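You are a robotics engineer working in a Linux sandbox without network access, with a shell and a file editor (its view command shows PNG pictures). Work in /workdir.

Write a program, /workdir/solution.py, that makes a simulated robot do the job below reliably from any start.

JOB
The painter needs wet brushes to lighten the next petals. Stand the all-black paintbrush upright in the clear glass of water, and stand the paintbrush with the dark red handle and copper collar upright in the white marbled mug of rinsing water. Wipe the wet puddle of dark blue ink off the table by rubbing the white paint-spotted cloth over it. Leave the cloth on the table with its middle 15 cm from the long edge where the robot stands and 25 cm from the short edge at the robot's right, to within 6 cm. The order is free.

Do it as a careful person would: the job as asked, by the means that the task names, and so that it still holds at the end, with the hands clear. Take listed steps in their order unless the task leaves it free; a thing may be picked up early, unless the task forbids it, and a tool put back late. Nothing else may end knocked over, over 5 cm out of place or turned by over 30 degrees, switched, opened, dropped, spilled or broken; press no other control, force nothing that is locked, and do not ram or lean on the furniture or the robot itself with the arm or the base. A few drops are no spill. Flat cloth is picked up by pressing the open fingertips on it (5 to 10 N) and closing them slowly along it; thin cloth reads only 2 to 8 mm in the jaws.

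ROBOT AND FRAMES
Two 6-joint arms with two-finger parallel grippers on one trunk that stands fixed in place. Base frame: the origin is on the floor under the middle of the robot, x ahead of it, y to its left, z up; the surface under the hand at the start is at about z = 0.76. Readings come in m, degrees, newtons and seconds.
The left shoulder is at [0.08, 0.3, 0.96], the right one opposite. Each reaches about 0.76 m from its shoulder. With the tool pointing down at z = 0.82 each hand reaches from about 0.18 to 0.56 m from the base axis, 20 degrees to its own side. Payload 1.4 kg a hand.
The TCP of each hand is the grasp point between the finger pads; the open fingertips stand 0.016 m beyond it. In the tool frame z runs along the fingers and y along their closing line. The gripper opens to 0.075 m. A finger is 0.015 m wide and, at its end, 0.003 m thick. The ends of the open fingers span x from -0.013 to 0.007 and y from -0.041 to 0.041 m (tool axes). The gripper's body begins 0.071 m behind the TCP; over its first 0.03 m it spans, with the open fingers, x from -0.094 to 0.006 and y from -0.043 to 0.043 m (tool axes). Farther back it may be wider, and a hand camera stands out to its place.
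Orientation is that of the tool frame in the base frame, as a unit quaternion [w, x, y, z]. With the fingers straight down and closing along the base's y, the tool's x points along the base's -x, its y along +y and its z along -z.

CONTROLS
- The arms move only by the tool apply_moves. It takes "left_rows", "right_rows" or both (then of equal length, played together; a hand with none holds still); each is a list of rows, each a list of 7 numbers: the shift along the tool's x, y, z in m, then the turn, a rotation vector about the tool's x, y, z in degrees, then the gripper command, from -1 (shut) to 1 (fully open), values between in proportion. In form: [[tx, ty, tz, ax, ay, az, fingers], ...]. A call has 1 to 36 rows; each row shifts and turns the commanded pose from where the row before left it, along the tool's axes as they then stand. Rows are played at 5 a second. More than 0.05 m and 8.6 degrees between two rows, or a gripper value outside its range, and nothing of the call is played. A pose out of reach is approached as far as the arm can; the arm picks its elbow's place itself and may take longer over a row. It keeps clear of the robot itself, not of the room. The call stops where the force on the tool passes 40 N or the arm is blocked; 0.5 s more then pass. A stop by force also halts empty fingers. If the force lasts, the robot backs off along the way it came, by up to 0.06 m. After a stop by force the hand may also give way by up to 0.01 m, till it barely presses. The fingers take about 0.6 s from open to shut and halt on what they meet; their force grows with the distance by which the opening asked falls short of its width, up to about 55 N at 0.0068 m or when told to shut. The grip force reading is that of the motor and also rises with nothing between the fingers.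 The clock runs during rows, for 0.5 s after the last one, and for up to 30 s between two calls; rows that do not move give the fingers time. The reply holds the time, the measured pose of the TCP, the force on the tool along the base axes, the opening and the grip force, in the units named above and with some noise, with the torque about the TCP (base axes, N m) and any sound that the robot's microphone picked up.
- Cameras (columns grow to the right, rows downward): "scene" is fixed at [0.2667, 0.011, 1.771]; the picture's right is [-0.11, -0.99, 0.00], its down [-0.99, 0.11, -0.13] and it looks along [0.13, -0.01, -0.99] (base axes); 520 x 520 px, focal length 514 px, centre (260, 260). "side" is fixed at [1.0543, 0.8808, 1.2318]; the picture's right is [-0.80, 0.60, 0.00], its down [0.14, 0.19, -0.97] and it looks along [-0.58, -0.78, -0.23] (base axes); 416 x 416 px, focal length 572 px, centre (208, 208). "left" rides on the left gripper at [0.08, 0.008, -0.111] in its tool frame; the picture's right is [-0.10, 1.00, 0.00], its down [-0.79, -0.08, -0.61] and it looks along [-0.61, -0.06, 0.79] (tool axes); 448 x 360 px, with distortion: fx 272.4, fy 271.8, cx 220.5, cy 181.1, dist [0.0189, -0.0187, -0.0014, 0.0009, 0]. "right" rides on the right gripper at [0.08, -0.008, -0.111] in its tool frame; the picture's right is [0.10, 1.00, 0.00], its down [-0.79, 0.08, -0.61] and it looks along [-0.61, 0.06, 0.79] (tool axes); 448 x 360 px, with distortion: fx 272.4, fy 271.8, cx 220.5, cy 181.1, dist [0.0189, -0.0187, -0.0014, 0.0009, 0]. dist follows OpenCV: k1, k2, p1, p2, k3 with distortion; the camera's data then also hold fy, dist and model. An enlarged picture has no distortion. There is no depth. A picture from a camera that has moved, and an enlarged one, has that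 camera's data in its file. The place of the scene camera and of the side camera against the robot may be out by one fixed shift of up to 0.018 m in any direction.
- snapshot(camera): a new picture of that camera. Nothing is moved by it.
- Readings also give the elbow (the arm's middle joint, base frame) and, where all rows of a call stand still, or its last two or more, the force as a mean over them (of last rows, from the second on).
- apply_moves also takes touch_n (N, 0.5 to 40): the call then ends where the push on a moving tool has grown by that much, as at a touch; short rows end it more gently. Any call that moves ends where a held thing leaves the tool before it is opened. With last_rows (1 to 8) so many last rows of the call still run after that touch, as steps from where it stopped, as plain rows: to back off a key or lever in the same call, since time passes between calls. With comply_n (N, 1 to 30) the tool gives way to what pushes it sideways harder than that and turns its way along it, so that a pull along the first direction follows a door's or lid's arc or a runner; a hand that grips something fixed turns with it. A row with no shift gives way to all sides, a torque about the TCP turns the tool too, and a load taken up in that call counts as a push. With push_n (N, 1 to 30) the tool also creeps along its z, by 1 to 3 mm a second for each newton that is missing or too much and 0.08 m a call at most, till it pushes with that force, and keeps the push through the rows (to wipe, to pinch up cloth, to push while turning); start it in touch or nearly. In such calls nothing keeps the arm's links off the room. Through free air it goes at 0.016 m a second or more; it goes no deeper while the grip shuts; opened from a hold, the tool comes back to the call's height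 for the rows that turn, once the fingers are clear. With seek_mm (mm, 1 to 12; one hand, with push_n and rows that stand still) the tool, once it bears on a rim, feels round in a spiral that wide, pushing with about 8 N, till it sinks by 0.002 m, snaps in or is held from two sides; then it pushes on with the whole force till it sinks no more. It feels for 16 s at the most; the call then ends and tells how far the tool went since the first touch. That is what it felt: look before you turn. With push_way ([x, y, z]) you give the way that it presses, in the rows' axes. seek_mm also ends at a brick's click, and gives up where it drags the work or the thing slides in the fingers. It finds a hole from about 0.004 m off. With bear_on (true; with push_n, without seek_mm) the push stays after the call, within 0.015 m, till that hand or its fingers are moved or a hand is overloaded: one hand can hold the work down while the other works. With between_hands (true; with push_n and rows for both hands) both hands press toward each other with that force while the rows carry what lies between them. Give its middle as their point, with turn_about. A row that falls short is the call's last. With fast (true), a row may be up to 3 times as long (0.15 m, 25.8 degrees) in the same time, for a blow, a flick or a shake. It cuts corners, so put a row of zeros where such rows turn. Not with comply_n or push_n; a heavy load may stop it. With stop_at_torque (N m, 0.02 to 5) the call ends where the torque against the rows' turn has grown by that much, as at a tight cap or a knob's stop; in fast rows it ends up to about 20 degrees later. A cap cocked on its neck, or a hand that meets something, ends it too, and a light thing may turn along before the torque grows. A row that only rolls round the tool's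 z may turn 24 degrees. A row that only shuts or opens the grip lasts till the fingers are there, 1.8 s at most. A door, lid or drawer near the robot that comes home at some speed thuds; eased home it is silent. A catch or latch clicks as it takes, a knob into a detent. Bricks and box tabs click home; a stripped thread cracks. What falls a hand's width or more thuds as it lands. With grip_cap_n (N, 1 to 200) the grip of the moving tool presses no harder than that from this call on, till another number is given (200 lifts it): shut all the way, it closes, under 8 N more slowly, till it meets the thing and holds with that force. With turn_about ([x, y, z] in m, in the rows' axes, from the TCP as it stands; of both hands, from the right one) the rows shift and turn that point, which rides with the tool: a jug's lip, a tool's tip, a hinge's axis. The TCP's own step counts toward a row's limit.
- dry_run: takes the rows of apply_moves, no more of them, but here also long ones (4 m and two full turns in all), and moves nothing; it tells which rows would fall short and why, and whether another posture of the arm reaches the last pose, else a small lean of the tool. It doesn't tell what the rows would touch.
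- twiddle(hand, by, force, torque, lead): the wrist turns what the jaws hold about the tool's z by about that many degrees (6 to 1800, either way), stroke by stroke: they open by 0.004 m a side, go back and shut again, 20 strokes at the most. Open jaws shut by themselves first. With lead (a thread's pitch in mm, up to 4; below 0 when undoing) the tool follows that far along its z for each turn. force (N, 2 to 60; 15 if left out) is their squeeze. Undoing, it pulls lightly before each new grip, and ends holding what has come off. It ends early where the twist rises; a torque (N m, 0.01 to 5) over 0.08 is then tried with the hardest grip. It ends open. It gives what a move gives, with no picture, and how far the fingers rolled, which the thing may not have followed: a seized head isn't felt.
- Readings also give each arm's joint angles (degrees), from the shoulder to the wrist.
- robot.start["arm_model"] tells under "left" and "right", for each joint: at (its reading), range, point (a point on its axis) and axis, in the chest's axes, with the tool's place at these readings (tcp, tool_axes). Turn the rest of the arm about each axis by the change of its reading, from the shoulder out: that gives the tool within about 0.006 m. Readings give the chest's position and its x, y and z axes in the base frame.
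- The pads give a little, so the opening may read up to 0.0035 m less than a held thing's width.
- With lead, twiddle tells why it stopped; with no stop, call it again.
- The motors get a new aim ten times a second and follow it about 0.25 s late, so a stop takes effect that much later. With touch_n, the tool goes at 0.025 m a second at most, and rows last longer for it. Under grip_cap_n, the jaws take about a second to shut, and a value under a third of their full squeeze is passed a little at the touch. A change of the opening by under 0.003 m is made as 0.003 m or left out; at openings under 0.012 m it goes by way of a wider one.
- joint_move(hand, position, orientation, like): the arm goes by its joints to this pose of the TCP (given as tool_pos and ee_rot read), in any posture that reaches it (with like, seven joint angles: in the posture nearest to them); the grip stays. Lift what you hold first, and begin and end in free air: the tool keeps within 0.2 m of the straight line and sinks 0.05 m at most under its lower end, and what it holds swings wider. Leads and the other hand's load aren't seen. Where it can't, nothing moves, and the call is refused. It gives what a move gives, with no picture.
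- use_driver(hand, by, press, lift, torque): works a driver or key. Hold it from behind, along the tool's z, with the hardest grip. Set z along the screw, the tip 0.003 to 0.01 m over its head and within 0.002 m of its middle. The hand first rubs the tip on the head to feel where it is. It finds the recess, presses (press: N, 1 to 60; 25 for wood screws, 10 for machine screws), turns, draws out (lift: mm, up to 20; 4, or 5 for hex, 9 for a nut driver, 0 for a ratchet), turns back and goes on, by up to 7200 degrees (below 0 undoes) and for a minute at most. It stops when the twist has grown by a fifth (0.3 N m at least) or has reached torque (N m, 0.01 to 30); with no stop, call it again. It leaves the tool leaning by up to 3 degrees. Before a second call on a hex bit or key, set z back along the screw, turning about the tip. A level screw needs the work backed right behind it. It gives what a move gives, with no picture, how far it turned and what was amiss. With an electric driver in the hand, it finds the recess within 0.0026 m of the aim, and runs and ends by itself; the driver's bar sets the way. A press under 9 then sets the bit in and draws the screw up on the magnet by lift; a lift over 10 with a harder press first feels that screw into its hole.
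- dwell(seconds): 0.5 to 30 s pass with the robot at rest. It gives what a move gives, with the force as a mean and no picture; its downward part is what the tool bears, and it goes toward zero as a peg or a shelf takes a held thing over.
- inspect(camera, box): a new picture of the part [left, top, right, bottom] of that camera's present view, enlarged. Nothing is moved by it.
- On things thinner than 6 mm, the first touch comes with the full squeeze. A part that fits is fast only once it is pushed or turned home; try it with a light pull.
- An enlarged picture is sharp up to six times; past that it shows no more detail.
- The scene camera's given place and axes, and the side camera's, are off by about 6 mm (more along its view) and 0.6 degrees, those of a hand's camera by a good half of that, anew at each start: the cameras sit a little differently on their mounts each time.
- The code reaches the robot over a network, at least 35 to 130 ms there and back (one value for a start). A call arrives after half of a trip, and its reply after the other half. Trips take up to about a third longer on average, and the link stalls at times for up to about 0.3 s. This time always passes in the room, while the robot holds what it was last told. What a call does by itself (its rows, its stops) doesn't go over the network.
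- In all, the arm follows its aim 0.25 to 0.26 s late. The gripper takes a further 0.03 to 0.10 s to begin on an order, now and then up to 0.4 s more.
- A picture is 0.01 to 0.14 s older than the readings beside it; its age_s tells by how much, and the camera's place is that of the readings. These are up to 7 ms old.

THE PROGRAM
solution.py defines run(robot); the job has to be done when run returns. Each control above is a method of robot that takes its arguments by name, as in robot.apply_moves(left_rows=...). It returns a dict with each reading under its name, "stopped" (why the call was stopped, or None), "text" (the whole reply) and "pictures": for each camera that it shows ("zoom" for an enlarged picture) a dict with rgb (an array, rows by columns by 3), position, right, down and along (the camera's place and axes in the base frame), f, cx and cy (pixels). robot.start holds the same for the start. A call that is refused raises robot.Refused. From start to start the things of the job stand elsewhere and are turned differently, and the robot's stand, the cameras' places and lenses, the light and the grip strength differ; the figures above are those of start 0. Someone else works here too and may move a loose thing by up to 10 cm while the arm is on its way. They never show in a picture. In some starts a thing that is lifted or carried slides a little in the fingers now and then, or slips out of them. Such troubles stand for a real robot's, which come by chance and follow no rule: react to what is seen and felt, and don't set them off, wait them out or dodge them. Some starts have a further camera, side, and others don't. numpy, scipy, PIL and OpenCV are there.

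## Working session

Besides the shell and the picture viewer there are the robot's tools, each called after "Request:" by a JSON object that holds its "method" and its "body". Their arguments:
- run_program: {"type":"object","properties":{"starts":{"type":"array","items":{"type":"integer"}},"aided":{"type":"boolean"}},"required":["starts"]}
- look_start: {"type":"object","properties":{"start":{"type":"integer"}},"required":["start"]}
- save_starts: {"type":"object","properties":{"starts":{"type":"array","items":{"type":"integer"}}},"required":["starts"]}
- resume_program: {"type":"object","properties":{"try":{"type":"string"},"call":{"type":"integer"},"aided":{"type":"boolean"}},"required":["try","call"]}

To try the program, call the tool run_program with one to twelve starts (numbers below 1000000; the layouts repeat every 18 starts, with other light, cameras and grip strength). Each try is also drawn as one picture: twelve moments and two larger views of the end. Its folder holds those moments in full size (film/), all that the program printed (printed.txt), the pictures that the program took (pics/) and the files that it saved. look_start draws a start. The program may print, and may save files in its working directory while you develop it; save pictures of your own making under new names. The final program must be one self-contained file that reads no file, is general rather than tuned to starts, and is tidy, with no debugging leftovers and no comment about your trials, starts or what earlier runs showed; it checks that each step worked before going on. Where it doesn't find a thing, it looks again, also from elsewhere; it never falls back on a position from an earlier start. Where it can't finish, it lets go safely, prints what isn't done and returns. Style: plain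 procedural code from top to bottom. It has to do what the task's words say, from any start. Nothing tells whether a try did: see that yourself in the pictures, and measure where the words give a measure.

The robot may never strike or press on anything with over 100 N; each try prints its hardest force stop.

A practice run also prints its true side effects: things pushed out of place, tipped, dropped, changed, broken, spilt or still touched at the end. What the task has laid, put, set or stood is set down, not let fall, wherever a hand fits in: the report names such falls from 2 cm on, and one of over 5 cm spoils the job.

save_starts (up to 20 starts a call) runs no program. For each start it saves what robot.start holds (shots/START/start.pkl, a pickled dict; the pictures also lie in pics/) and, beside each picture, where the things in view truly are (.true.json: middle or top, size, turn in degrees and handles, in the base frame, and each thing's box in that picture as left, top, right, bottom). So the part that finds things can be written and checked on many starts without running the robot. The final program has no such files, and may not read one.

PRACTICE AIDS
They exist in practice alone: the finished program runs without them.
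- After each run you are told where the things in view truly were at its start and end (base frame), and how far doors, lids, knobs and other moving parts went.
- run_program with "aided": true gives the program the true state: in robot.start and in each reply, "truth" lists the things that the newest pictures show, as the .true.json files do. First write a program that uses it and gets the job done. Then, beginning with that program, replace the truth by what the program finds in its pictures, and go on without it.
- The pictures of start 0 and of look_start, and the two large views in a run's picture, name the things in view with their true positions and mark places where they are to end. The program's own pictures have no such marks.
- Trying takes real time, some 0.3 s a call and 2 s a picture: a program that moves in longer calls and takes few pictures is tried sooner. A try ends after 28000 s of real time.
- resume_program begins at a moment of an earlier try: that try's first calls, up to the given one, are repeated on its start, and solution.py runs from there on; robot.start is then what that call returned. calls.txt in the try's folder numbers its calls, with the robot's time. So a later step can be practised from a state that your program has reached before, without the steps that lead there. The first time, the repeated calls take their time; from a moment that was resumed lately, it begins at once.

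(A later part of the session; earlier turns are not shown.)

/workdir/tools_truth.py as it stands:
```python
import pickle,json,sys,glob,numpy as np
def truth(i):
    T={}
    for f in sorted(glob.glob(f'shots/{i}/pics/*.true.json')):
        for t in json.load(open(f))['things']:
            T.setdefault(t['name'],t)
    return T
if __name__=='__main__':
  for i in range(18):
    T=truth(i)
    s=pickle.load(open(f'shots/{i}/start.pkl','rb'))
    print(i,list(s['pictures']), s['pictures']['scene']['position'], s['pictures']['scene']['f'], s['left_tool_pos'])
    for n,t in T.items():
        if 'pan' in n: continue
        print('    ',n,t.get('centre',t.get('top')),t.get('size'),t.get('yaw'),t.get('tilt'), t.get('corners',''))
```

```bash
cd /workdir; ls -R runs | head -60; cat runs/002_start0/calls.txt; grep -v '^left_\|^right_\|^clock' runs/002_start0/printed.txt | python3 -c "
import sys,re
for l in sys.stdin:
    l=re.sub(r\"'left_(ft|grip|fin|elb|joint)[^:]*: (\[[^\]]*\]|[0-9.]+), \",'',l)
    l=re.sub(r\"'chest[^:]*: \[.*\]\], \",'',l)
    print(l[:900].rstrip())
"
```

```text
runs:
002_start0

runs/002_start0:
calls.txt
film
film.png
pics
printed.txt
solution.py

runs/002_start0/film:
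00_0s.png
01_0s.png
02_0s.png
03_0s.png
04_0s.png
05_6s.png
06_6s.png
07_12s.png
08_12s.png
09_12s.png
10_13s.png
11_13s.png

runs/002_start0/pics:
000_left.json
000_left.png
000_right.json
000_right.png
000_scene.json
000_scene.png
000_side.json
000_side.png
001_zoom.json
001_zoom.png
002_zoom.json
002_zoom.png
003_zoom.json
003_zoom.png
004_zoom.json
004_zoom.png
005_zoom.json
005_zoom.png
006_scene.json
006_scene.png
1 0.1 s inspect
2 0.1 s inspect
3 0.2 s inspect
4 0.2 s inspect
5 0.3 s inspect
6 0.3 s snapshot
7 0.3 s dry_run
8 1.1 s apply_moves
9 1.9 s apply_moves
10 2.7 s apply_moves
11 4.1 s apply_moves
12 5.0 s apply_moves
13 6.3 s apply_moves
14 8.1 s apply_moves
15 9.7 s apply_moves
16 10.5 s joint_move
17 11.6 s dwell
18 12.5 s apply_moves
['Refused', 'start']
<class 'list'>
== inspect {'stopped': None, 'text': '', '5.91 times; it has an f, cx and cy of its own': '', 'truth': '', 'pictures': ['zoom']}
5.91 times; it has an f, cx and cy of its own
{'position': array([0.2667, 0.011 , 1.771 ]), 'right': array([-0.1061, -0.9944,  0.    ]), 'down': array([-0.9863,  0.1053, -0.1268]), 'along': array([ 0.1261, -0.0135, -0.9919]), 'f': 3034.3, 'cx': 460.9, 'cy': 679.5, 'age_s': 0.065, 'rgb': (520, 520, 3)}
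== inspect {'stopped': None, 'text': '', '5.91 times; it has an f, cx and cy of its own': '', 'truth': '', 'pictures': ['zoom']}
5.91 times; it has an f, cx and cy of its own
{'position': array([0.2667, 0.011 , 1.771 ]), 'right': array([-0.1061, -0.9944,  0.    ]), 'down': array([-0.9863,  0.1053, -0.1268]), 'along': array([ 0.1261, -0.0135, -0.9919]), 'f': 3034.3, 'cx': -124.1, 'cy': 915.9, 'age_s': 0.115, 'rgb': (520, 520, 3)}
== inspect {'stopped': None, 'text': '', '2.89 times; it has an f, cx and cy of its own': '', 'truth': '', 'pictures': ['zoom']}
2.89 times; it has an f, cx and cy of its own
{'position': array([0.2667, 0.011 , 1.771 ]), 'right': array([-0.1061, -0.9944,  0.    ]), 'down': array([-0.9863,  0.1053, -0.1268]), 'along': array([ 0.1261, -0.0135, -0.9919]), 'f': 1483.4, 'cx': 262.9, 'cy': 225.3, 'age_s': 0.098, 'rgb': (520, 520, 3)}
== inspect {'stopped': None, 'text': '', '2.89 times; it has an f, cx and cy of its own': '', 'truth': '', 'pictures': ['zoom']}
2.89 times; it has an f, cx and cy of its own
{'position': array([0.2667, 0.011 , 1.771 ]), 'right': array([-0.1061, -0.9944,  0.    ]), 'down': array([-0.9863,  0.1053, -0.1268]), 'along': array([ 0.1261, -0.0135, -0.9919]), 'f': 1483.4, 'cx': -135.8, 'cy': 257.1, 'age_s': 0.082, 'rgb': (520, 520, 3)}
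{'position': array([ 0.3153, -0.3081,  0.996 ]), 'right': array([-0.109 ,  0.994 , -0.0056]), 'down': array([0.7864, 0.0897, 0.6112]), 'along': array([ 0.6081,  0.0624, -0.7914]), 'f': 407.1, 'cx': 224.9, 'cy': 180.5, 'age_s': 0.033, 'rgb': (358, 448, 3)}
== snap {'stopped': None, 'text': '', 'taken': '', 'truth': '', 'pictures': ['scene']}
taken
{'stopped': None, 'text': 'right hand would fall short: row 2 (row 2: joint 4 at its end (1 is at the shoulder); short by 0.457 m and 0.0 degrees; no clear posture reaches the last pose from here)', 'right hand would fall short': 'row 2 (row 2: joint 4 at its end (1 is at the shoulder); short by 0.457 m and 0.0 degrees; no clear posture reaches the last pose from here)', 'truth': [{'name': 'black round brush', 'centre': [0.326, 0.07, 0.764], 'size': [0.009, 0.009, 0.188], 'yaw': -90.0, 'tilt': 90, 'foot_top_z': [0.76, 0.769]}, {'name': 'water glass', 'centre': [0.592, -0.152, 0.806], 'size': [0.08, 0.078, 0.092], 'yaw': -117.0, 'tilt': 0, 'foot_top_z': [0.76, 0.852]}, {'name': 'dark red round brush', 'centre': [0.371, 0.0, 0.764], 'size': [0.008, 0.008, 0.177], 'yaw': -90.0, 'tilt': 89, 'foot_top_z': [0.759, 0.768]}, {'name': 'marbled mug', 'centre': [0.533, 0.047, 0.807], 'size': [0.116
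== still {'stopped': None, 'text': '', 'clock': 1.1, 'left_tool_pos': [0.399, 0.3007, 0.8853], 'left_ee_rot': [0.004, 0.004, 1.0, 0.006], 'left_mean force': [0.02, 0.37, -0.36], 'right_tool_pos': [0.3967, -0.2994, 0.8842], 'right_ee_rot': [-0.001, -0.005, 1.0, -0.003], 'right_ft_force': [-0.9, 1.2, -0.3], 'right_mean force': [0.26, 0.07, -0.31], 'right_ft_torque': [0.0, 0.01, 0.04], 'right_grip_width': 0.075, 'right_finger_force': 0.1, 'right_joint angles': [0.3, 26.8, 0.0, 93.4, 59.9, 90.3, -0.3], 'right_elbow': [0.1989, -0.2989, 1.1961], "right joints allow a turn about the tool's z of": [120.0, -120.0], 'truth': '', 'pictures': []}
== still {'stopped': None, 'text': '', 'clock': 1.9, 'left_tool_pos': [0.399, 0.3007, 0.8853], 'left_ee_rot': [0.004, 0.004, 1.0, 0.006], 'left_mean force': [0.05, -0.22, 0.02], 'right_tool_pos': [0.3967, -0.2994, 0.8842], 'right_ee_rot': [-0.001, -0.005, 1.0, -0.003], 'right_ft_force': [-0.5, -0.2, -0.2], 'right_mean force': [-0.32, 0.26, 0.05], 'right_ft_torque': [-0.01, 0.0, 0.0], 'right_grip_width': 0.075, 'right_finger_force': 0.1, 'right_joint angles': [0.3, 26.8, 0.0, 93.4, 59.9, 90.3, -0.3], 'right_elbow': [0.1989, -0.2989, 1.1961], "right joints allow a turn about the tool's z of": [120.0, -120.0], 'truth': '', 'pictures': []}
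l
== still {'stopped': None, 'text': '', 'clock': 2.7, 'left_tool_pos': [0.399, 0.3007, 0.8853], 'left_ee_rot': [0.004, 0.004, 1.0, 0.006], 'left_mean force': [-0.02, -0.3, -0.1], 'right_tool_pos': [0.3967, -0.2994, 0.8842], 'right_ee_rot': [-0.001, -0.005, 1.0, -0.003], 'right_ft_force': [0.5, -0.1, -0.5], 'right_mean force': [0.12, 0.27, 0.01], 'right_ft_torque': [0.01, 0.01, 0.01], 'right_grip_width': 0.075, 'right_finger_force': 0.1, 'right_joint angles': [0.3, 26.8, 0.0, 93.4, 59.9, 90.3, -0.3], 'right_elbow': [0.1989, -0.2989, 1.1961], "right joints allow a turn about the tool's z of": [120.0, -120.0], 'truth': '', 'pictures': []}

== up {'stopped': None, 'text': '', 'clock': 4.1, 'left_tool_pos': [0.399, 0.3007, 0.8853], 'left_ee_rot': [0.004, 0.004, 1.0, 0.006], 'right_tool_pos': [0.3961, -0.2992, 0.9782], 'right_ee_rot': [-0.007, -0.005, 1.0, -0.003], 'right_ft_force': [-3.1, 0.5, -2.4], 'right_ft_torque': [-0.03, -0.05, 0.02], 'right_grip_width': 0.075, 'right_finger_force': 0.2, 'right_joint angles': [0.3, 25.1, 0.0, 74.4, 81.3, 90.3, -0.3], 'right_elbow': [0.1919, -0.2988, 1.1991], "right joints allow a turn about the tool's z of": [120.0, -120.0], 'truth': '', 'pictures': []}
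r
== still {'stopped': None, 'text': '', 'clock': 5.0, 'left_tool_pos': [0.399, 0.3007, 0.8853], 'left_ee_rot': [0.004, 0.004, 1.0, 0.006], 'left_mean force': [0.07, -0.4, 0.02], 'right_tool_pos': [0.3963, -0.2992, 0.9783], 'right_ee_rot': [-0.006, -0.005, 1.0, -0.003], 'right_ft_force': [-1.0, -0.2, -1.4], 'right_mean force': [-1.21, -0.11, -2.15], 'right_ft_torque': [-0.01, -0.05, -0.02], 'right_grip_width': 0.075, 'right_finger_force': 0.0, 'right_joint angles': [0.3, 25.1, 0.0, 74.4, 81.3, 90.3, -0.3], 'right_elbow': [0.1919, -0.2988, 1.1991], "right joints allow a turn about the tool's z of": [120.0, -120.0], 'truth': '', 'pictures': []}
lef
== down {'stopped': None, 'text': '', 'clock': 6.3, 'left_tool_pos': [0.399, 0.3007, 0.8853], 'left_ee_rot': [0.004, 0.004, 1.0, 0.006], 'right_tool_pos': [0.3975, -0.2998, 0.8879], 'right_ee_rot': [0.005, -0.005, 1.0, -0.002], 'right_ft_force': [2.5, -0.3, 1.9], 'right_ft_torque': [0.0, 0.03, 0.01], 'right_grip_width': 0.075, 'right_finger_force': 0.0, 'right_joint angles': [0.2, 26.1, 0.0, 93.4, 59.9, 90.3, -0.4], 'right_elbow': [0.196, -0.2989, 1.1969], "right joints allow a turn about the tool's z of": [120.0, -120.0], 'truth': '', 'pictures': []}
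== shut {'stopped': None, 'text': '', 'clock': 8.1, 'left_tool_pos': [0.399, 0.3007, 0.8853], 'left_ee_rot': [0.004, 0.004, 1.0, 0.006], 'left_mean force': [0.08, -0.08, 0.19], 'right_tool_pos': [0.3965, -0.2998, 0.8862], 'right_ee_rot': [0.004, -0.005, 1.0, -0.002], 'right_ft_force': [0.2, -0.1, 1.0], 'right_mean force': [0.49, 0.4, 1.29], 'right_ft_torque': [-0.01, 0.0, -0.01], 'right_grip_width': 0.0, 'right_finger_force': 42.0, 'right_joint angles': [0.2, 26.1, 0.0, 93.8, 59.6, 90.3, -0.3], 'right_elbow': [0.196, -0.2989, 1.1969], "right joints allow a turn about the tool's z of": [120.0, -120.0], 'truth': '', 'pictures': []}
== half {'stopped': None, 'text': '', 'clock': 9.7, 'left_tool_pos': [0.399, 0.3007, 0.8853], 'left_ee_rot': [0.004, 0.004, 1.0, 0.006], 'left_mean force': [0.18, -0.17, -0.15], 'right_tool_pos': [0.3965, -0.2998, 0.8862], 'right_ee_rot': [0.004, -0.005, 1.0, -0.002], 'right_ft_force': [-0.7, -0.3, 0.0], 'right_mean force': [-0.72, 0.06, 0.87], 'right_ft_torque': [-0.03, 0.01, -0.03], 'right_grip_width': 0.0379, 'right_finger_force': 0.0, 'right_joint angles': [0.2, 26.1, 0.0, 93.8, 59.6, 90.3, -0.3], 'right_elbow': [0.196, -0.2989, 1.1969], "right joints allow a turn about the tool's z of": [120.0, -120.0], 'truth': '', 'pictures': []}
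== jm {'stopped': None, 'text': '', 'clock': 10.5, 'left_tool_pos': [0.3493, 0.3503, 1.0003], 'left_ee_rot': [0.001, -0.001, 1.0, 0.005], 'right_tool_pos': [0.3965, -0.2996, 0.8862], 'right_ee_rot': [0.004, -0.005, 1.0, -0.002], 'right_ft_force': [-1.5, 0.1, 1.0], 'right_ft_torque': [0.03, 0.06, -0.01], 'right_grip_width': 0.0379, 'right_finger_force': 0.2, 'right_joint angles': [0.3, 26.1, 0.0, 93.8, 59.6, 90.3, -0.3], 'right_elbow': [0.196, -0.2989, 1.1969], 'truth': '', 'pictures': []}
== dwell {'stopped': None, 'text': '', 'clock': 11.6, 'left_tool_pos': [0.3488, 0.3503, 1.0005], 'left_ee_rot': [0.0, -0.001, 1.0, 0.004], 'left_mean force': [-1.98, -0.25, -1.3], 'right_tool_pos': [0.3965, -0.2997, 0.8862], 'right_ee_rot': [0.004, -0.005, 1.0, -0.002], 'right_ft_force': [-0.3, 0.4, 0.7], 'right_mean force': [-0.42, 0.31, 0.94], 'right_ft_torque': [-0.02, 0.01, -0.01], 'right_grip_width': 0.0379, 'right_finger_force': 0.0, 'right_joint angles': [0.2, 26.1, 0.0, 93.8, 59.6, 90.3, -0.3], 'right_elbow': [0.196, -0.2989, 1.1969], 'truth': '', 'pictures': []}
== still {'stopped': None, 'text': '', 'clock': 12.5, 'left_tool_pos': [0.3488, 0.3503, 1.0005], 'left_ee_rot': [0.0, -0.001, 1.0, 0.004], 'left_mean force': [-2.23, -0.52, -1.17], 'right_tool_pos': [0.3965, -0.2997, 0.8862], 'right_ee_rot': [0.004, -0.005, 1.0, -0.002], 'right_ft_force': [-0.4, 0.2, 0.8], 'right_mean force': [-0.87, -0.05, 0.92], 'right_ft_torque': [0.0, 0.0, -0.01], 'right_grip_width': 0.0379, 'right_finger_force': 0.0, 'right_joint angles': [0.2, 26.1, 0.0, 93.8, 59.6, 90.3, -0.3], 'right_elbow': [0.196, -0.2989, 1.1969], "left joints allow a turn about the tool's z of": [110.0, -130.0], 'truth': '', 'pictures': []}
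```

```bash
cd /workdir; cat > mont.py <<'E'
import sys,cv2,numpy as np
out=sys.argv[1]; cols=int(sys.argv[2]); files=sys.argv[3:]
ims=[cv2.imread(f) for f in files]
H=max(i.shape[0] for i in ims); W=max(i.shape[1] for i in ims)
tiles=[]
for f,i in zip(files,ims):
    t=np.zeros((H,W,3),np.uint8); t[:i.shape[0],:i.shape[1]]=i
    cv2.putText(t,f.split('/')[-1][:-4],(3,H-6),0,0.5,(0,255,255),1); tiles.append(t)
while len(tiles)%cols: tiles.append(np.zeros((H,W,3),np.uint8))
cv2.imwrite(out,np.vstack([np.hstack(tiles[k:k+cols]) for k in range(0,len(tiles),cols)]))
E
python3 mont.py tmp/a.png 3 runs/002_start0/pics/00[1-5]_zoom.png runs/002_start0/pics/000_side.png
```

```text
(no output)
```

View /workdir/tmp/a.png

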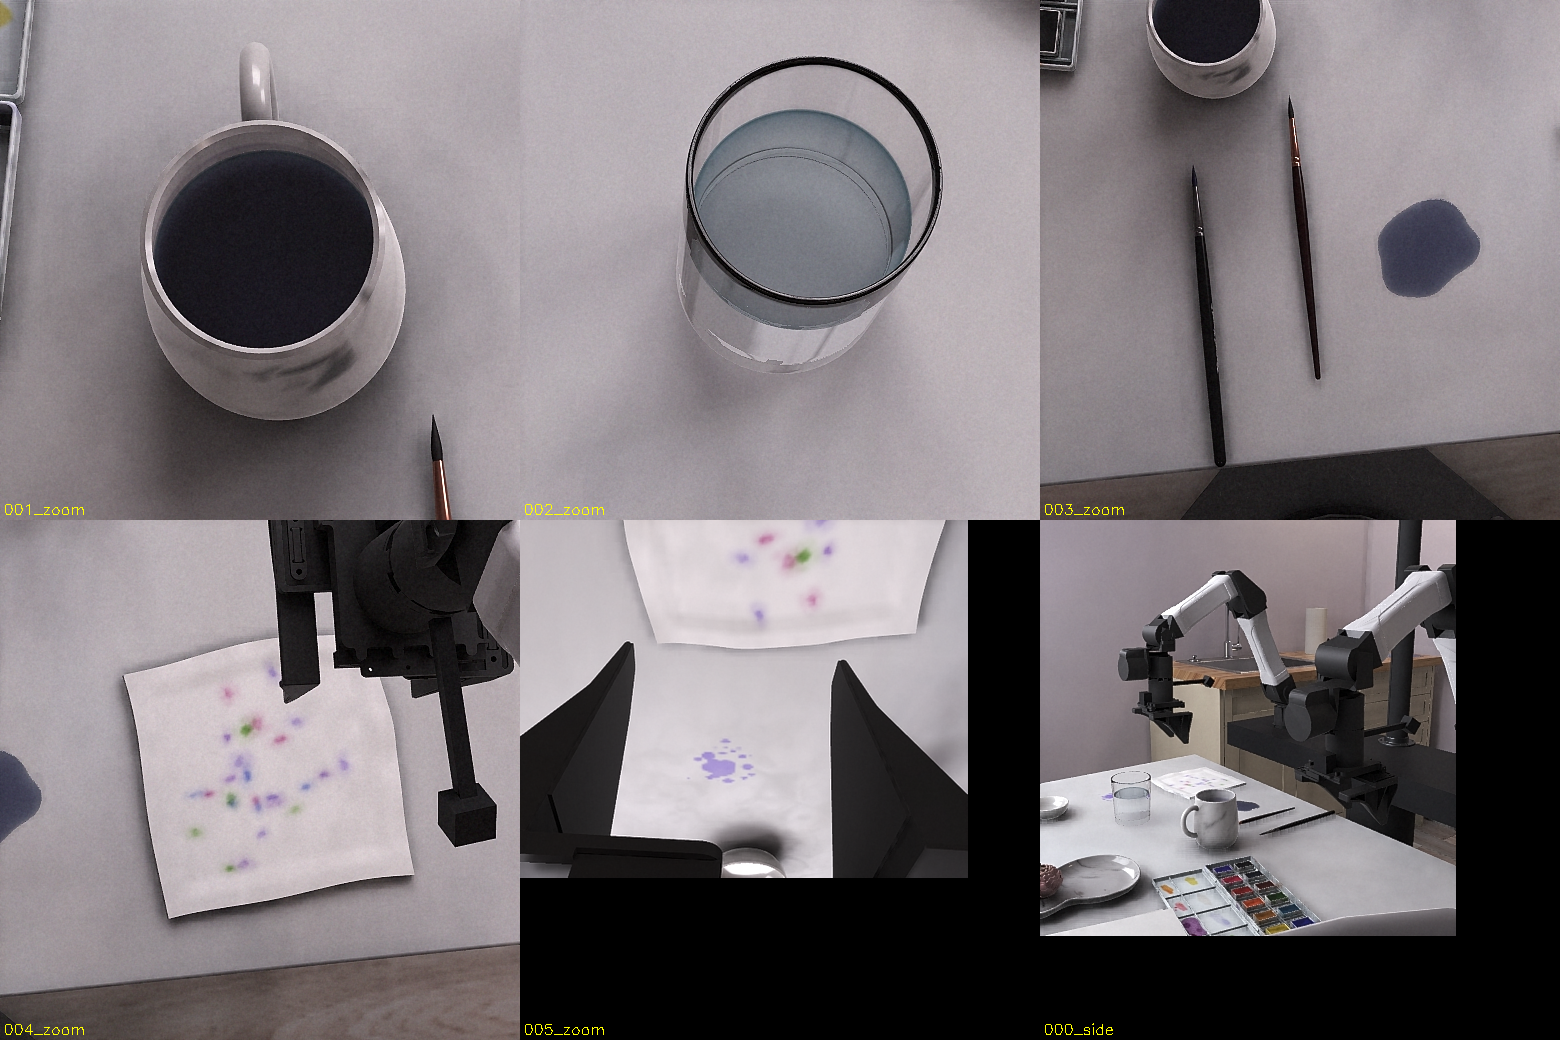

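View /workdir/runs/002_start0/film.png

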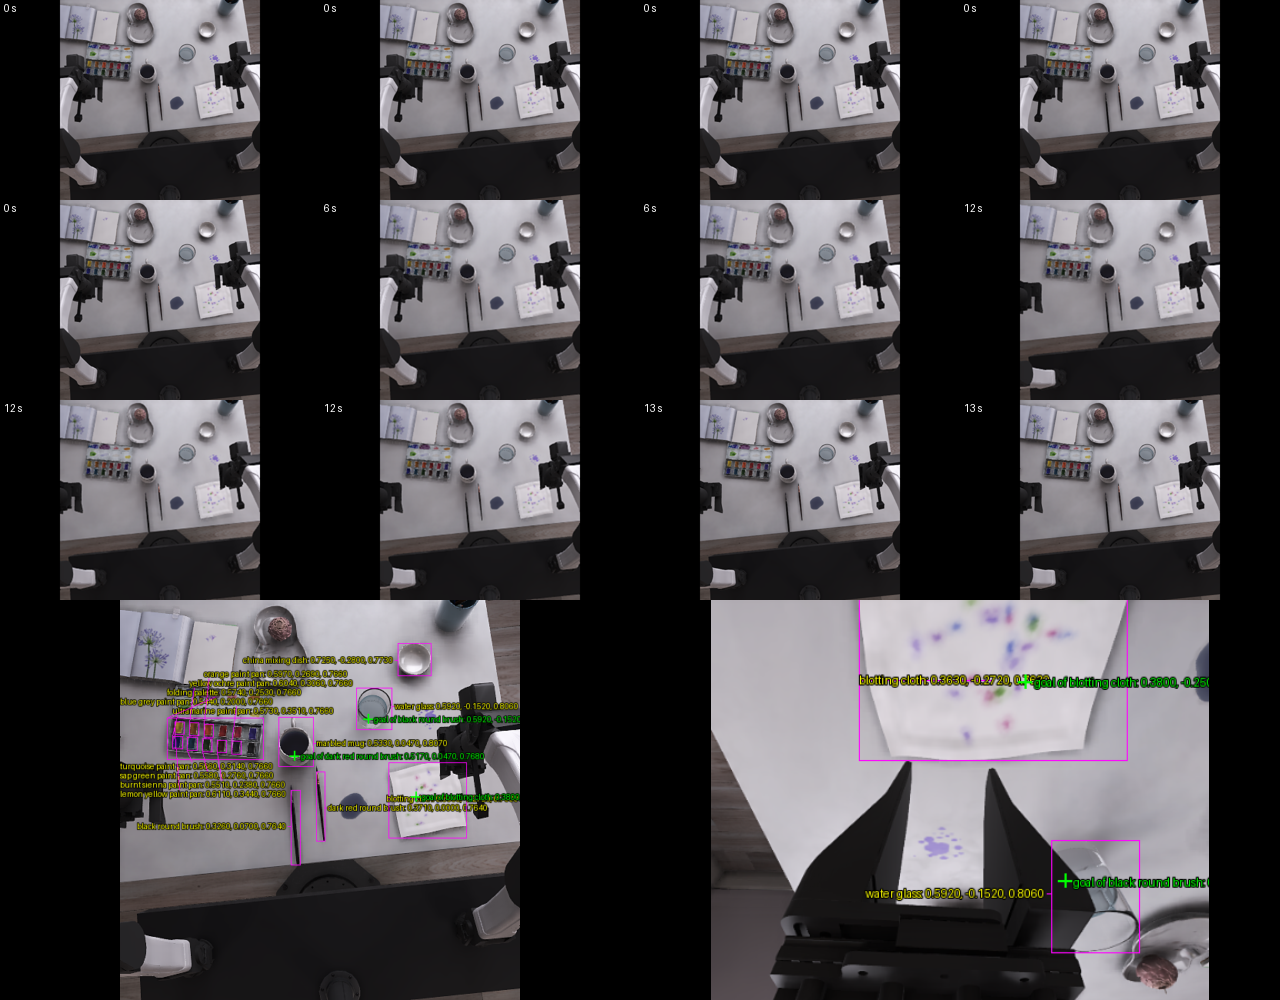

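```bash
cd /workdir; cat > kin.py <<'E'
import numpy as np, pickle
from scipy.spatial.transform import Rotation as Rot
def fk(model,q,chest=np.array([0,0,0.96])):
    R=np.eye(3); t=np.zeros(3)
    pts=[]
    for j in range(7):
        p=np.array(model['point'][j]); a=np.array(model['axis'][j])
        pts.append(R@p+t+chest)
        if np.linalg.norm(a)<0.5: continue
        Rj=Rot.from_rotvec(a/np.linalg.norm(a)*np.radians(q[j]-model['at'][j])).as_matrix()
        t=R@(p-Rj@p)+t; R=R@Rj
    return R@np.array(model['tcp'])+t+chest, R@np.array(model['tool_axes']).T, pts
SH={'left':np.array([0.06,0.3,0.96]),'right':np.array([0.06,-0.3,0.96])}
SG={'left':1,'right':-1}
L1,L2,L3,LT,OX=0.264,0.2522,0.0738,0.1665,0.0440
LO=np.array([-148,-88,16,-88,2,-118.]); HI=np.array([173,118,175,88,178,118.])
def ik(hand,P,R):
    """P (n,3), R (n,3,3) -> q (n,6), reach margin"""
    x,z=R[...,0],R[...,2]
    W=P-LT*z-OX*x-SH[hand]
    az=np.arctan2(W[...,1],W[...,0]); r=np.hypot(W[...,0],W[...,1])-0.02
    e=np.stack([np.cos(az),np.sin(az),0*az],-1); n=np.stack([-np.sin(az),np.cos(az),0*az],-1)
    ze=(z*e).sum(-1); zn=(z*n).sum(-1)
    ph=np.arctan2(-z[...,2],ze)  # pitch below horizontal
    a=r-L3*np.cos(ph); b=W[...,2]+L3*np.sin(ph)
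    D=np.hypot(a,b)
    bend=np.arccos(np.clip((D*D-L1*L1-L2*L2)/(2*L1*L2),-1,1))
    up=np.arctan2(b,a)+np.arctan2(L2*np.sin(bend),L1+L2*np.cos(bend))
    a5=e*np.sin(ph)[...,None]; a5[...,2]+=np.cos(ph)
    y0=np.cross(z,-a5)
    roll=np.arctan2((x*y0).sum(-1),(x*-a5).sum(-1))
    s=SG[hand]
    q=np.degrees(np.stack([-s*az,np.pi/2-up,bend,ph+up-bend,s*np.arcsin(np.clip(zn,-1,1)),-s*roll],-1))+np.array([0,0,13.75,-13.75,90,0])
    q[...,3]=(q[...,3]+180)%360-180
    return q,L1+L2-D
if __name__=='__main__':
    s=pickle.load(open('shots/0/start.pkl','rb'))
    rng=np.random.default_rng(0)
    for h in('left','right'):
        m=s['arm_model'][h]
        for k in range(5):
            q=rng.uniform([-60,0,0,30,-60,20,-110],[60,70,0,140,60,160,110])
            P,R,_=fk(m,q)
            u,_,v=np.linalg.svd(R);R=u@v
            print(np.round(ik(h,P,R)[0]-q[[0,1,3,4,5,6]],2))
E
python3 kin.py
```

```text
[ 0.03  0.07 -0.12  0.05  0.02 -0.  ]
[ 0.02  0.01 -0.03  0.03  0.01  0.  ]
[-0.01  0.02 -0.04  0.03 -0.02  0.01]
[ 0.02  0.04 -0.08  0.07  0.01  0.03]
[ 0.01  0.01 -0.04  0.03  0.01  0.  ]
[-0.01  0.    0.01 -0.    0.   -0.  ]
[-0.01  0.    0.01  0.   -0.   -0.  ]
[-0.03  0.02 -0.01  0.01 -0.02 -0.02]
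[-0.03  0.11 -0.21  0.11 -0.02  0.01]
[-0.03  0.03 -0.06  0.04 -0.02 -0.01]
```

```bash
cd /workdir; cat > feas.py <<'E'
import numpy as np, itertools
from kin import *
from tools_truth import truth
def margin(hand,P,R):
    q,reach=ik(hand,P,R)
    m=np.minimum(q-LO,HI-q); m[...,2]=np.minimum(HI[2]-q[...,2],reach*1000)
    return m.min(-1),q
def graspR(d,sense,a,dl=0):
    # d: toward tuft. sense=+1: tuft along +x tool
    d=Rot.from_euler('z',dl,degrees=True).apply(d)
    dn=np.array([0,0,-1.]); a=np.radians(a)
    z=dn*np.cos(a)+d*np.sin(a); x=sense*(d*np.cos(a)-dn*np.sin(a))
    return np.stack([x,np.cross(z,x),z],1)
for i in range(18):
    T=truth(i); print('layout',i)
    for b,c,L in(('black round brush','water glass',0.21),('dark red round brush','marbled mug',0.177)):
        cb=np.array(T[b]['centre']); end=cb-[T[b]['size'][2]/2,0,0]; tip=end+[L,0,0]
        cc=np.array(T[c]['centre'])
        if 'mug' in c: y=np.radians(T[c]['yaw']); cc[:2]-=0.016*np.array([np.cos(y),np.sin(y)])
        s=L-0.045
        for hand in('left','right'):
            for sense in(-1,1):
                best=[]
                for a in(0,20):
                    gm=[margin(hand,tip-[s,0,0],graspR(np.array([1.,0,0]),sense,a,dl))[0] for dl in(-15,0,15)]
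                    Rg=graspR(np.array([1.,0,0]),sense,a); dt=Rg.T@np.array([1.,0,0])
                    res=[]
                    for lean in(0,15,25):
                        ps,la=np.meshgrid(np.arange(0,360,5.),np.arange(0,360,15.)); ps=ps.ravel(); la=np.radians(la.ravel())
                        R0=Rot.from_euler('y',90,degrees=True).as_matrix()@Rg
                        R=(Rot.from_rotvec(np.radians(lean)*np.stack([np.cos(la),np.sin(la),0*la],1))*Rot.from_euler('z',ps,degrees=True)).as_matrix()@R0
                        D=R@dt; mm=np.full(len(ps),1e9)
                        for k in(-0.025,0.0,0.08):
                            P=np.array([cc[0],cc[1],0.855])+D*(k-s)
                            mm=np.minimum(mm,margin(hand,P,R)[0])
                        res.append(int(mm.max()))
                    best.append(f'a{a}: grasp {np.round(gm).astype(int)} ins {res}')
                if max(gm)>-5: print('  ',b[:5],np.round(cc[:2],2),hand,sense,' | '.join(best))
E
python3 feas.py
```

```text
layout 0
   black [ 0.59 -0.15] left -1 a0: grasp [55 56 57] ins [-61, -27, -17] | a20: grasp [43 45 47] ins [-29, -12, -2]
   black [ 0.59 -0.15] left 1 a0: grasp [-26  -9   7] ins [47, 52, 55] | a20: grasp [-20  -1  17] ins [4, 64, 65]
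   black [ 0.59 -0.15] right -1 a0: grasp [41 39 38] ins [-61, 10, 19] | a20: grasp [42 56 62] ins [9, 21, 29]
   black [ 0.59 -0.15] right 1 a0: grasp [ 18   3 -13] ins [28, 57, 69] | a20: grasp [26  9 -8] ins [63, 74, 74]
   dark  [0.52 0.05] left -1 a0: grasp [42 43 45] ins [-61, 13, 22] | a20: grasp [67 65 54] ins [18, 27, 30]
   dark  [0.52 0.05] left 1 a0: grasp [-25  -9   7] ins [22, 49, 65] | a20: grasp [-21  -3  14] ins [57, 70, 70]
   dark  [0.52 0.05] right -1 a0: grasp [45 43 42] ins [-61, 8, 16] | a20: grasp [54 65 67] ins [3, 23, 25]
   dark  [0.52 0.05] right 1 a0: grasp [  7  -9 -25] ins [27, 54, 66] | a20: grasp [ 14  -3 -21] ins [60, 76, 76]
layout 1
   black [ 0.55 -0.21] left -1 a0: grasp [55 56 57] ins [-61, -31, -19] | a20: grasp [43 45 47] ins [-33, -15, -6]
   black [ 0.55 -0.21] left 1 a0: grasp [-26  -9   7] ins [47, 49, 53] | a20: grasp [-20  -1  17] ins [-6, 62, 64]
   black [ 0.55 -0.21] right -1 a0: grasp [41 39 38] ins [-61, 12, 21] | a20: grasp [42 56 62] ins [14, 24, 29]
   black [ 0.55 -0.21] right 1 a0: grasp [ 18   3 -13] ins [23, 53, 65] | a20: grasp [26  9 -8] ins [54, 67, 67]
   dark  [0.6  0.04] left -1 a0: grasp [42 43 45] ins [-61, 2, 10] | a20: grasp [67 65 54] ins [0, 15, 20]
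   dark  [0.6  0.04] left 1 a0: grasp [-25  -9   7] ins [31, 57, 64] | a20: grasp [-21  -3  14] ins [64, 75, 76]
   dark  [0.6  0.04] right -1 a0: grasp [45 43 42] ins [-61, -8, -1] | a20: grasp [54 65 67] ins [-14, 2, 12]
   dark  [0.6  0.04] right 1 a0: grasp [  7  -9 -25] ins [37, 58, 61] | a20: grasp [ 14  -3 -21] ins [67, 70, 71]
layout 2
   black [ 0.66 -0.13] left -1 a0: grasp [54 54 55] ins [-61, -36, -25] | a20: grasp [44 45 47] ins [-39, -22, -14]
   black [ 0.66 -0.13] left 1 a0: grasp [-40 -23  -7] ins [21, 45, 46] | a20: grasp [-36 -17   2] ins [-32, 53, 56]
   black [ 0.66 -0.13] right -1 a0: grasp [22 12  3] ins [-61, -4, 7] | a20: grasp [37 44 51] ins [-9, 9, 18]
   black [ 0.66 -0.13] right 1 a0: grasp [ 16   0 -16] ins [38, 59, 63] | a20: grasp [ 21   5 -12] ins [70, 70, 71]
   dark  [0.59 0.05] left -1 a0: grasp [41 42 43] ins [-61, 4, 12] | a20: grasp [66 68 63] ins [5, 19, 25]
   dark  [0.59 0.05] left 1 a0: grasp [-36 -20  -3] ins [28, 55, 65] | a20: grasp [-33 -15   3] ins [62, 74, 77]
   dark  [0.59 0.05] right -1 a0: grasp [30 27 24] ins [-61, -8, 0] | a20: grasp [47 54 59] ins [-12, 5, 12]
   dark  [0.59 0.05] right 1 a0: grasp [  6 -10 -26] ins [37, 58, 62] | a20: grasp [ 11  -6 -23] ins [68, 70, 73]
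layout 3
   black [ 0.6 -0.2] left -1 a0: grasp [55 56 57] ins [-61, -35, -24] | a20: grasp [43 45 47] ins [-37, -22, -12]
   black [ 0.6 -0.2] left 1 a0: grasp [-26  -9   7] ins [24, 46, 49] | a20: grasp [-20  -1  17] ins [-28, 56, 57]
   black [ 0.6 -0.2] right -1 a0: grasp [41 39 38] ins [-61, 12, 20] | a20: grasp [42 56 62] ins [9, 22, 28]
   black [ 0.6 -0.2] right 1 a0: grasp [ 18   3 -13] ins [28, 56, 69] | a20: grasp [26  9 -8] ins [63, 73, 72]
   dark  [ 0.67 -0.08] left -1 a0: grasp [42 43 45] ins [-61, -32, -22] | a20: grasp [67 65 54] ins [-32, -18, -9]
   dark  [ 0.67 -0.08] left 1 a0: grasp [-25  -9   7] ins [45, 48, 51] | a20: grasp [-21  -3  14] ins [-2, 57, 58]
   dark  [ 0.67 -0.08] right -1 a0: grasp [45 43 42] ins [-61, -13, -4] | a20: grasp [54 65 67] ins [-17, 2, 8]
   dark  [ 0.67 -0.08] right 1 a0: grasp [  7  -9 -25] ins [38, 56, 58] | a20: grasp [ 14  -3 -21] ins [63, 68, 70]
layout 4
   black [ 0.6  -0.08] left -1 a0: grasp [47 46 44] ins [-61, -15, -4] | a20: grasp [27 28 29] ins [-19, 1, 7]
   black [ 0.6  -0.08] left 1 a0: grasp [-43 -25  -8] ins [42, 57, 60] | a20: grasp [-38 -16   4] ins [41, 69, 71]
   black [ 0.6  -0.08] right -1 a0: grasp [  7  -3 -13] ins [-61, 8, 16] | a20: grasp [22 33 42] ins [0, 22, 23]
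   black [ 0.6  -0.08] right 1 a0: grasp [22  8 -8] ins [32, 60, 66] | a20: grasp [25 13 -4] ins [66, 75, 75]
   dark  [0.53 0.12] left -1 a0: grasp [52 53 54] ins [-61, 12, 22] | a20: grasp [47 48 50] ins [18, 28, 32]
   dark  [0.53 0.12] left 1 a0: grasp [-37 -20  -4] ins [18, 48, 60] | a20: grasp [-33 -14   4] ins [52, 67, 67]
   dark  [0.53 0.12] right -1 a0: grasp [29 26 19] ins [-61, -5, 2] | a20: grasp [41 49 54] ins [-11, 8, 13]
   dark  [0.53 0.12] right 1 a0: grasp [ 14  -1 -17] ins [35, 58, 61] | a20: grasp [ 20   4 -13] ins [67, 70, 72]
layout 5
   black [ 0.51 -0.16] left -1 a0: grasp [53 51 49] ins [-61, -10, 0] | a20: grasp [36 38 41] ins [-18, 4, 13]
   black [ 0.51 -0.16] left 1 a0: grasp [-17   0  16] ins [41, 57, 60] | a20: grasp [-8 10 27] ins [54, 69, 73]
   black [ 0.51 -0.16] right -1 a0: grasp [43 44 43] ins [-61, 13, 22] | a20: grasp [36 52 63] ins [18, 27, 32]
   black [ 0.51 -0.16] right 1 a0: grasp [25 10 -6] ins [20, 49, 59] | a20: grasp [33 17  0] ins [48, 64, 65]
   dark  [0.5  0.01] left -1 a0: grasp [48 49 50] ins [-61, 12, 20] | a20: grasp [58 61 48] ins [18, 27, 31]
   dark  [0.5  0.01] left 1 a0: grasp [-18  -2  14] ins [22, 50, 66] | a20: grasp [-13   5  22] ins [57, 71, 71]
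   dark  [0.5  0.01] right -1 a0: grasp [50 49 48] ins [-61, 12, 21] | a20: grasp [48 61 58] ins [14, 25, 29]
   dark  [0.5  0.01] right 1 a0: grasp [ 14  -2 -18] ins [22, 50, 66] | a20: grasp [ 22   5 -13] ins [56, 72, 71]
layout 6
   black [ 0.6  -0.11] left -1 a0: grasp [44 42 40] ins [-61, -22, -12] | a20: grasp [26 28 30] ins [-24, -8, 1]
   black [ 0.6  -0.11] left 1 a0: grasp [-23  -6  10] ins [46, 53, 57] | a20: grasp [-14   6  23] ins [18, 66, 66]
   black [ 0.6  -0.11] right -1 a0: grasp [38 36 33] ins [-61, 7, 14] | a20: grasp [33 49 55] ins [3, 21, 28]
   black [ 0.6  -0.11] right 1 a0: grasp [27 12 -4] ins [32, 59, 68] | a20: grasp [34 18  1] ins [66, 76, 77]
   dark  [0.56 0.1 ] left -1 a0: grasp [53 54 55] ins [-61, 12, 20] | a20: grasp [47 49 52] ins [18, 26, 32]
   dark  [0.56 0.1 ] left 1 a0: grasp [-23  -7   9] ins [23, 51, 66] | a20: grasp [-17   1  18] ins [58, 72, 71]
   dark  [0.56 0.1 ] right -1 a0: grasp [44 42 41] ins [-61, -9, -1] | a20: grasp [44 60 65] ins [-12, 4, 10]
   dark  [0.56 0.1 ] right 1 a0: grasp [ 17   2 -14] ins [37, 57, 59] | a20: grasp [25  8 -9] ins [67, 70, 73]
layout 7
   black [ 0.68 -0.04] left -1 a0: grasp [47 46 44] ins [-61, -31, -19] | a20: grasp [27 28 29] ins [-33, -15, -6]
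   black [ 0.68 -0.04] left 1 a0: grasp [-43 -25  -8] ins [47, 49, 53] | a20: grasp [-38 -16   4] ins [-6, 62, 64]
   black [ 0.68 -0.04] right -1 a0: grasp [  7  -3 -13] ins [-61, -20, -8] | a20: grasp [22 33 42] ins [-24, -4, 3]
   black [ 0.68 -0.04] right 1 a0: grasp [22  8 -8] ins [46, 55, 55] | a20: grasp [25 13 -4] ins [28, 67, 69]
   dark  [0.54 0.05] left -1 a0: grasp [52 53 54] ins [-61, 13, 19] | a20: grasp [47 48 50] ins [16, 25, 31]
   dark  [0.54 0.05] left 1 a0: grasp [-37 -20  -4] ins [24, 51, 67] | a20: grasp [-33 -14   4] ins [58, 73, 72]
   dark  [0.54 0.05] right -1 a0: grasp [29 26 19] ins [-61, 6, 13] | a20: grasp [41 49 54] ins [1, 17, 23]
   dark  [0.54 0.05] right 1 a0: grasp [ 14  -1 -17] ins [30, 56, 65] | a20: grasp [ 20   4 -13] ins [63, 74, 76]
layout 8
   black [ 0.59 -0.15] left -1 a0: grasp [54 52 50] ins [-61, -26, -16] | a20: grasp [34 35 38] ins [-28, -12, -2]
   black [ 0.59 -0.15] left 1 a0: grasp [-33 -16   1] ins [47, 52, 55] | a20: grasp [-27  -7  11] ins [4, 64, 65]
   black [ 0.59 -0.15] right -1 a0: grasp [32 30 27] ins [-61, 10, 19] | a20: grasp [39 47 54] ins [10, 22, 29]
   black [ 0.59 -0.15] right 1 a0: grasp [ 21   6 -10] ins [29, 57, 69] | a20: grasp [28 11 -6] ins [64, 75, 75]
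   dark  [0.61 0.01] left -1 a0: grasp [48 49 50] ins [-61, -4, 6] | a20: grasp [56 58 59] ins [-4, 11, 14]
   dark  [0.61 0.01] left 1 a0: grasp [-30 -14   2] ins [33, 59, 63] | a20: grasp [-26  -8  10] ins [66, 72, 74]
   dark  [0.61 0.01] right -1 a0: grasp [38 36 34] ins [-61, -6, 0] | a20: grasp [50 57 63] ins [-8, 6, 16]
   dark  [0.61 0.01] right 1 a0: grasp [ 11  -5 -21] ins [35, 59, 60] | a20: grasp [ 18   1 -17] ins [67, 70, 71]
layout 9
   black [ 0.51 -0.13] left -1 a0: grasp [54 52 50] ins [-61, -1, 4] | a20: grasp [34 35 38] ins [-11, 12, 19]
   black [ 0.51 -0.13] left 1 a0: grasp [-33 -16   1] ins [38, 59, 63] | a20: grasp [-27  -7  11] ins [70, 70, 72]
   black [ 0.51 -0.13] right -1 a0: grasp [32 30 27] ins [-61, 12, 21] | a20: grasp [39 47 54] ins [17, 26, 31]
   black [ 0.51 -0.13] right 1 a0: grasp [ 21   6 -10] ins [21, 50, 61] | a20: grasp [28 11 -6] ins [50, 65, 66]
   dark  [0.6  0.08] left -1 a0: grasp [48 49 50] ins [-61, 6, 12] | a20: grasp [56 58 59] ins [0, 20, 25]
   dark  [0.6  0.08] left 1 a0: grasp [-30 -14   2] ins [28, 54, 67] | a20: grasp [-26  -8  10] ins [61, 76, 77]
   dark  [0.6  0.08] right -1 a0: grasp [38 36 34] ins [-61, -14, -7] | a20: grasp [50 57 63] ins [-19, -2, 6]
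   dark  [0.6  0.08] right 1 a0: grasp [ 11  -5 -21] ins [40, 55, 60] | a20: grasp [ 18   1 -17] ins [54, 68, 68]
layout 10
   black [ 0.56 -0.2 ] left -1 a0: grasp [54 54 55] ins [-61, -31, -21] | a20: grasp [44 45 47] ins [-34, -16, -8]
   black [ 0.56 -0.2 ] left 1 a0: grasp [-40 -23  -7] ins [45, 50, 53] | a20: grasp [-36 -17   2] ins [-9, 60, 63]
   black [ 0.56 -0.2 ] right -1 a0: grasp [22 12  3] ins [-61, 12, 20] | a20: grasp [37 44 51] ins [14, 25, 30]
   black [ 0.56 -0.2 ] right 1 a0: grasp [ 16   0 -16] ins [25, 54, 68] | a20: grasp [ 21   5 -12] ins [57, 69, 69]
   dark  [ 0.72 -0.04] left -1 a0: grasp [41 42 43] ins [-61, -36, -27] | a20: grasp [66 68 63] ins [-37, -23, -16]
   dark  [ 0.72 -0.04] left 1 a0: grasp [-36 -20  -3] ins [25, 41, 42] | a20: grasp [-33 -15   3] ins [-23, 44, 50]
   dark  [ 0.72 -0.04] right -1 a0: grasp [30 27 24] ins [-61, -29, -18] | a20: grasp [47 54 59] ins [-30, -14, -7]
   dark  [ 0.72 -0.04] right 1 a0: grasp [  6 -10 -26] ins [45, 50, 52] | a20: grasp [ 11  -6 -23] ins [10, 60, 61]
layout 11
   black [ 0.68 -0.07] left -1 a0: grasp [54 54 55] ins [-61, -33, -22] | a20: grasp [44 45 47] ins [-35, -18, -9]
   black [ 0.68 -0.07] left 1 a0: grasp [-40 -23  -7] ins [35, 47, 51] | a20: grasp [-36 -17   2] ins [-18, 59, 62]
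   black [ 0.68 -0.07] right -1 a0: grasp [22 12  3] ins [-61, -16, -5] | a20: grasp [37 44 51] ins [-19, -1, 7]
   black [ 0.68 -0.07] right 1 a0: grasp [ 16   0 -16] ins [43, 57, 57] | a20: grasp [ 21   5 -12] ins [36, 67, 69]
   dark  [0.65 0.08] left -1 a0: grasp [41 42 43] ins [-61, -5, 0] | a20: grasp [66 68 63] ins [-8, 6, 15]
   dark  [0.65 0.08] left 1 a0: grasp [-36 -20  -3] ins [36, 58, 62] | a20: grasp [-33 -15   3] ins [67, 71, 71]
   dark  [0.65 0.08] right -1 a0: grasp [30 27 24] ins [-61, -28, -18] | a20: grasp [47 54 59] ins [-31, -14, -8]
   dark  [0.65 0.08] right 1 a0: grasp [  6 -10 -26] ins [45, 51, 53] | a20: grasp [ 11  -6 -23] ins [12, 61, 61]
layout 12
   black [ 0.58 -0.15] left -1 a0: grasp [54 52 50] ins [-61, -23, -13] | a20: grasp [34 35 38] ins [-26, -8, -1]
   black [ 0.58 -0.15] left 1 a0: grasp [-33 -16   1] ins [47, 53, 56] | a20: grasp [-27  -7  11] ins [11, 65, 67]
   black [ 0.58 -0.15] right -1 a0: grasp [32 30 27] ins [-61, 12, 19] | a20: grasp [39 47 54] ins [11, 23, 29]
   black [ 0.58 -0.15] right 1 a0: grasp [ 21   6 -10] ins [28, 56, 71] | a20: grasp [28 11 -6] ins [63, 72, 72]
   dark  [0.53 0.08] left -1 a0: grasp [48 49 50] ins [-61, 12, 21] | a20: grasp [56 58 59] ins [17, 26, 30]
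   dark  [0.53 0.08] left 1 a0: grasp [-30 -14   2] ins [20, 49, 63] | a20: grasp [-26  -8  10] ins [55, 69, 70]
   dark  [0.53 0.08] right -1 a0: grasp [38 36 34] ins [-61, 3, 9] | a20: grasp [50 57 63] ins [-3, 15, 20]
   dark  [0.53 0.08] right 1 a0: grasp [ 11  -5 -21] ins [31, 58, 63] | a20: grasp [ 18   1 -17] ins [64, 73, 73]
layout 13
   black [ 0.68 -0.09] left -1 a0: grasp [55 56 57] ins [-61, -34, -23] | a20: grasp [43 45 47] ins [-37, -19, -10]
   black [ 0.68 -0.09] left 1 a0: grasp [-26  -9   7] ins [28, 46, 49] | a20: grasp [-20  -1  17] ins [-25, 57, 59]
   black [ 0.68 -0.09] right -1 a0: grasp [41 39 38] ins [-61, -13, -2] | a20: grasp [42 56 62] ins [-17, 1, 9]
   black [ 0.68 -0.09] right 1 a0: grasp [ 18   3 -13] ins [42, 56, 60] | a20: grasp [26  9 -8] ins [45, 69, 70]
   dark  [0.53 0.03] left -1 a0: grasp [42 43 45] ins [-61, 9, 19] | a20: grasp [67 65 54] ins [12, 25, 29]
   dark  [0.53 0.03] left 1 a0: grasp [-25  -9   7] ins [23, 50, 67] | a20: grasp [-21  -3  14] ins [57, 73, 73]
   dark  [0.53 0.03] right -1 a0: grasp [45 43 42] ins [-61, 5, 13] | a20: grasp [54 65 67] ins [6, 20, 28]
   dark  [0.53 0.03] right 1 a0: grasp [  7  -9 -25] ins [28, 54, 67] | a20: grasp [ 14  -3 -21] ins [61, 75, 76]
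layout 14
   black [ 0.67 -0.06] left -1 a0: grasp [54 52 50] ins [-61, -30, -19] | a20: grasp [34 35 38] ins [-33, -15, -6]
   black [ 0.67 -0.06] left 1 a0: grasp [-33 -16   1] ins [47, 49, 53] | a20: grasp [-27  -7  11] ins [-5, 63, 64]
   black [ 0.67 -0.06] right -1 a0: grasp [32 30 27] ins [-61, -11, -4] | a20: grasp [39 47 54] ins [-18, 1, 11]
   black [ 0.67 -0.06] right 1 a0: grasp [ 21   6 -10] ins [42, 56, 59] | a20: grasp [28 11 -6] ins [46, 68, 71]
   dark  [0.54 0.08] left -1 a0: grasp [48 49 50] ins [-61, 12, 21] | a20: grasp [56 58 59] ins [17, 26, 30]
   dark  [0.54 0.08] left 1 a0: grasp [-30 -14   2] ins [21, 50, 66] | a20: grasp [-26  -8  10] ins [57, 71, 70]
   dark  [0.54 0.08] right -1 a0: grasp [38 36 34] ins [-61, -3, 6] | a20: grasp [50 57 63] ins [-4, 12, 17]
   dark  [0.54 0.08] right 1 a0: grasp [ 11  -5 -21] ins [33, 59, 62] | a20: grasp [ 18   1 -17] ins [66, 71, 73]
layout 15
   black [ 0.52 -0.24] left -1 a0: grasp [53 51 49] ins [-61, -31, -19] | a20: grasp [36 38 41] ins [-34, -15, -7]
   black [ 0.52 -0.24] left 1 a0: grasp [-17   0  16] ins [44, 50, 54] | a20: grasp [-8 10 27] ins [-9, 61, 64]
   black [ 0.52 -0.24] right -1 a0: grasp [43 44 43] ins [-61, 12, 22] | a20: grasp [36 52 63] ins [18, 27, 32]
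   black [ 0.52 -0.24] right 1 a0: grasp [25 10 -6] ins [20, 48, 58] | a20: grasp [33 17  0] ins [47, 64, 64]
   dark  [0.5  0.07] left -1 a0: grasp [48 49 50] ins [-61, 13, 22] | a20: grasp [58 61 48] ins [18, 27, 32]
   dark  [0.5  0.07] left 1 a0: grasp [-18  -2  14] ins [17, 46, 59] | a20: grasp [-13   5  22] ins [52, 66, 67]
   dark  [0.5  0.07] right -1 a0: grasp [50 49 48] ins [-61, 5, 13] | a20: grasp [48 61 58] ins [6, 19, 28]
   dark  [0.5  0.07] right 1 a0: grasp [ 14  -2 -18] ins [28, 54, 67] | a20: grasp [ 22   5 -13] ins [61, 75, 76]
layout 16
   black [ 0.55 -0.19] left -1 a0: grasp [54 52 50] ins [-61, -25, -14] | a20: grasp [34 35 38] ins [-28, -8, -1]
   black [ 0.55 -0.19] left 1 a0: grasp [-33 -16   1] ins [47, 53, 54] | a20: grasp [-27  -7  11] ins [12, 65, 68]
   black [ 0.55 -0.19] right -1 a0: grasp [32 30 27] ins [-61, 13, 22] | a20: grasp [39 47 54] ins [18, 26, 31]
   black [ 0.55 -0.19] right 1 a0: grasp [ 21   6 -10] ins [23, 53, 65] | a20: grasp [28 11 -6] ins [54, 68, 68]
   dark  [0.58 0.03] left -1 a0: grasp [48 49 50] ins [-61, 3, 9] | a20: grasp [56 58 59] ins [-1, 14, 24]
   dark  [0.58 0.03] left 1 a0: grasp [-30 -14   2] ins [29, 55, 66] | a20: grasp [-26  -8  10] ins [61, 75, 74]
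   dark  [0.58 0.03] right -1 a0: grasp [38 36 34] ins [-61, -4, 5] | a20: grasp [50 57 63] ins [-3, 11, 13]
   dark  [0.58 0.03] right 1 a0: grasp [ 11  -5 -21] ins [32, 59, 63] | a20: grasp [ 18   1 -17] ins [65, 71, 73]
layout 17
   black [ 0.54 -0.07] left -1 a0: grasp [54 54 55] ins [-61, 1, 7] | a20: grasp [44 45 47] ins [-7, 10, 22]
   black [ 0.54 -0.07] left 1 a0: grasp [-40 -23  -7] ins [36, 60, 64] | a20: grasp [-36 -17   2] ins [69, 72, 74]
   black [ 0.54 -0.07] right -1 a0: grasp [22 12  3] ins [-61, 12, 20] | a20: grasp [37 44 51] ins [10, 23, 28]
   black [ 0.54 -0.07] right 1 a0: grasp [ 16   0 -16] ins [27, 56, 71] | a20: grasp [ 21   5 -12] ins [61, 72, 72]
   dark  [0.64 0.04] left -1 a0: grasp [41 42 43] ins [-61, -8, 1] | a20: grasp [66 68 63] ins [-10, 5, 13]
   dark  [0.64 0.04] left 1 a0: grasp [-36 -20  -3] ins [36, 58, 63] | a20: grasp [-33 -15   3] ins [68, 70, 72]
   dark  [0.64 0.04] right -1 a0: grasp [30 27 24] ins [-61, -20, -10] | a20: grasp [47 54 59] ins [-19, -5, 0]
   dark  [0.64 0.04] right 1 a0: grasp [  6 -10 -26] ins [42, 54, 58] | a20: grasp [ 11  -6 -23] ins [41, 65, 66]
```

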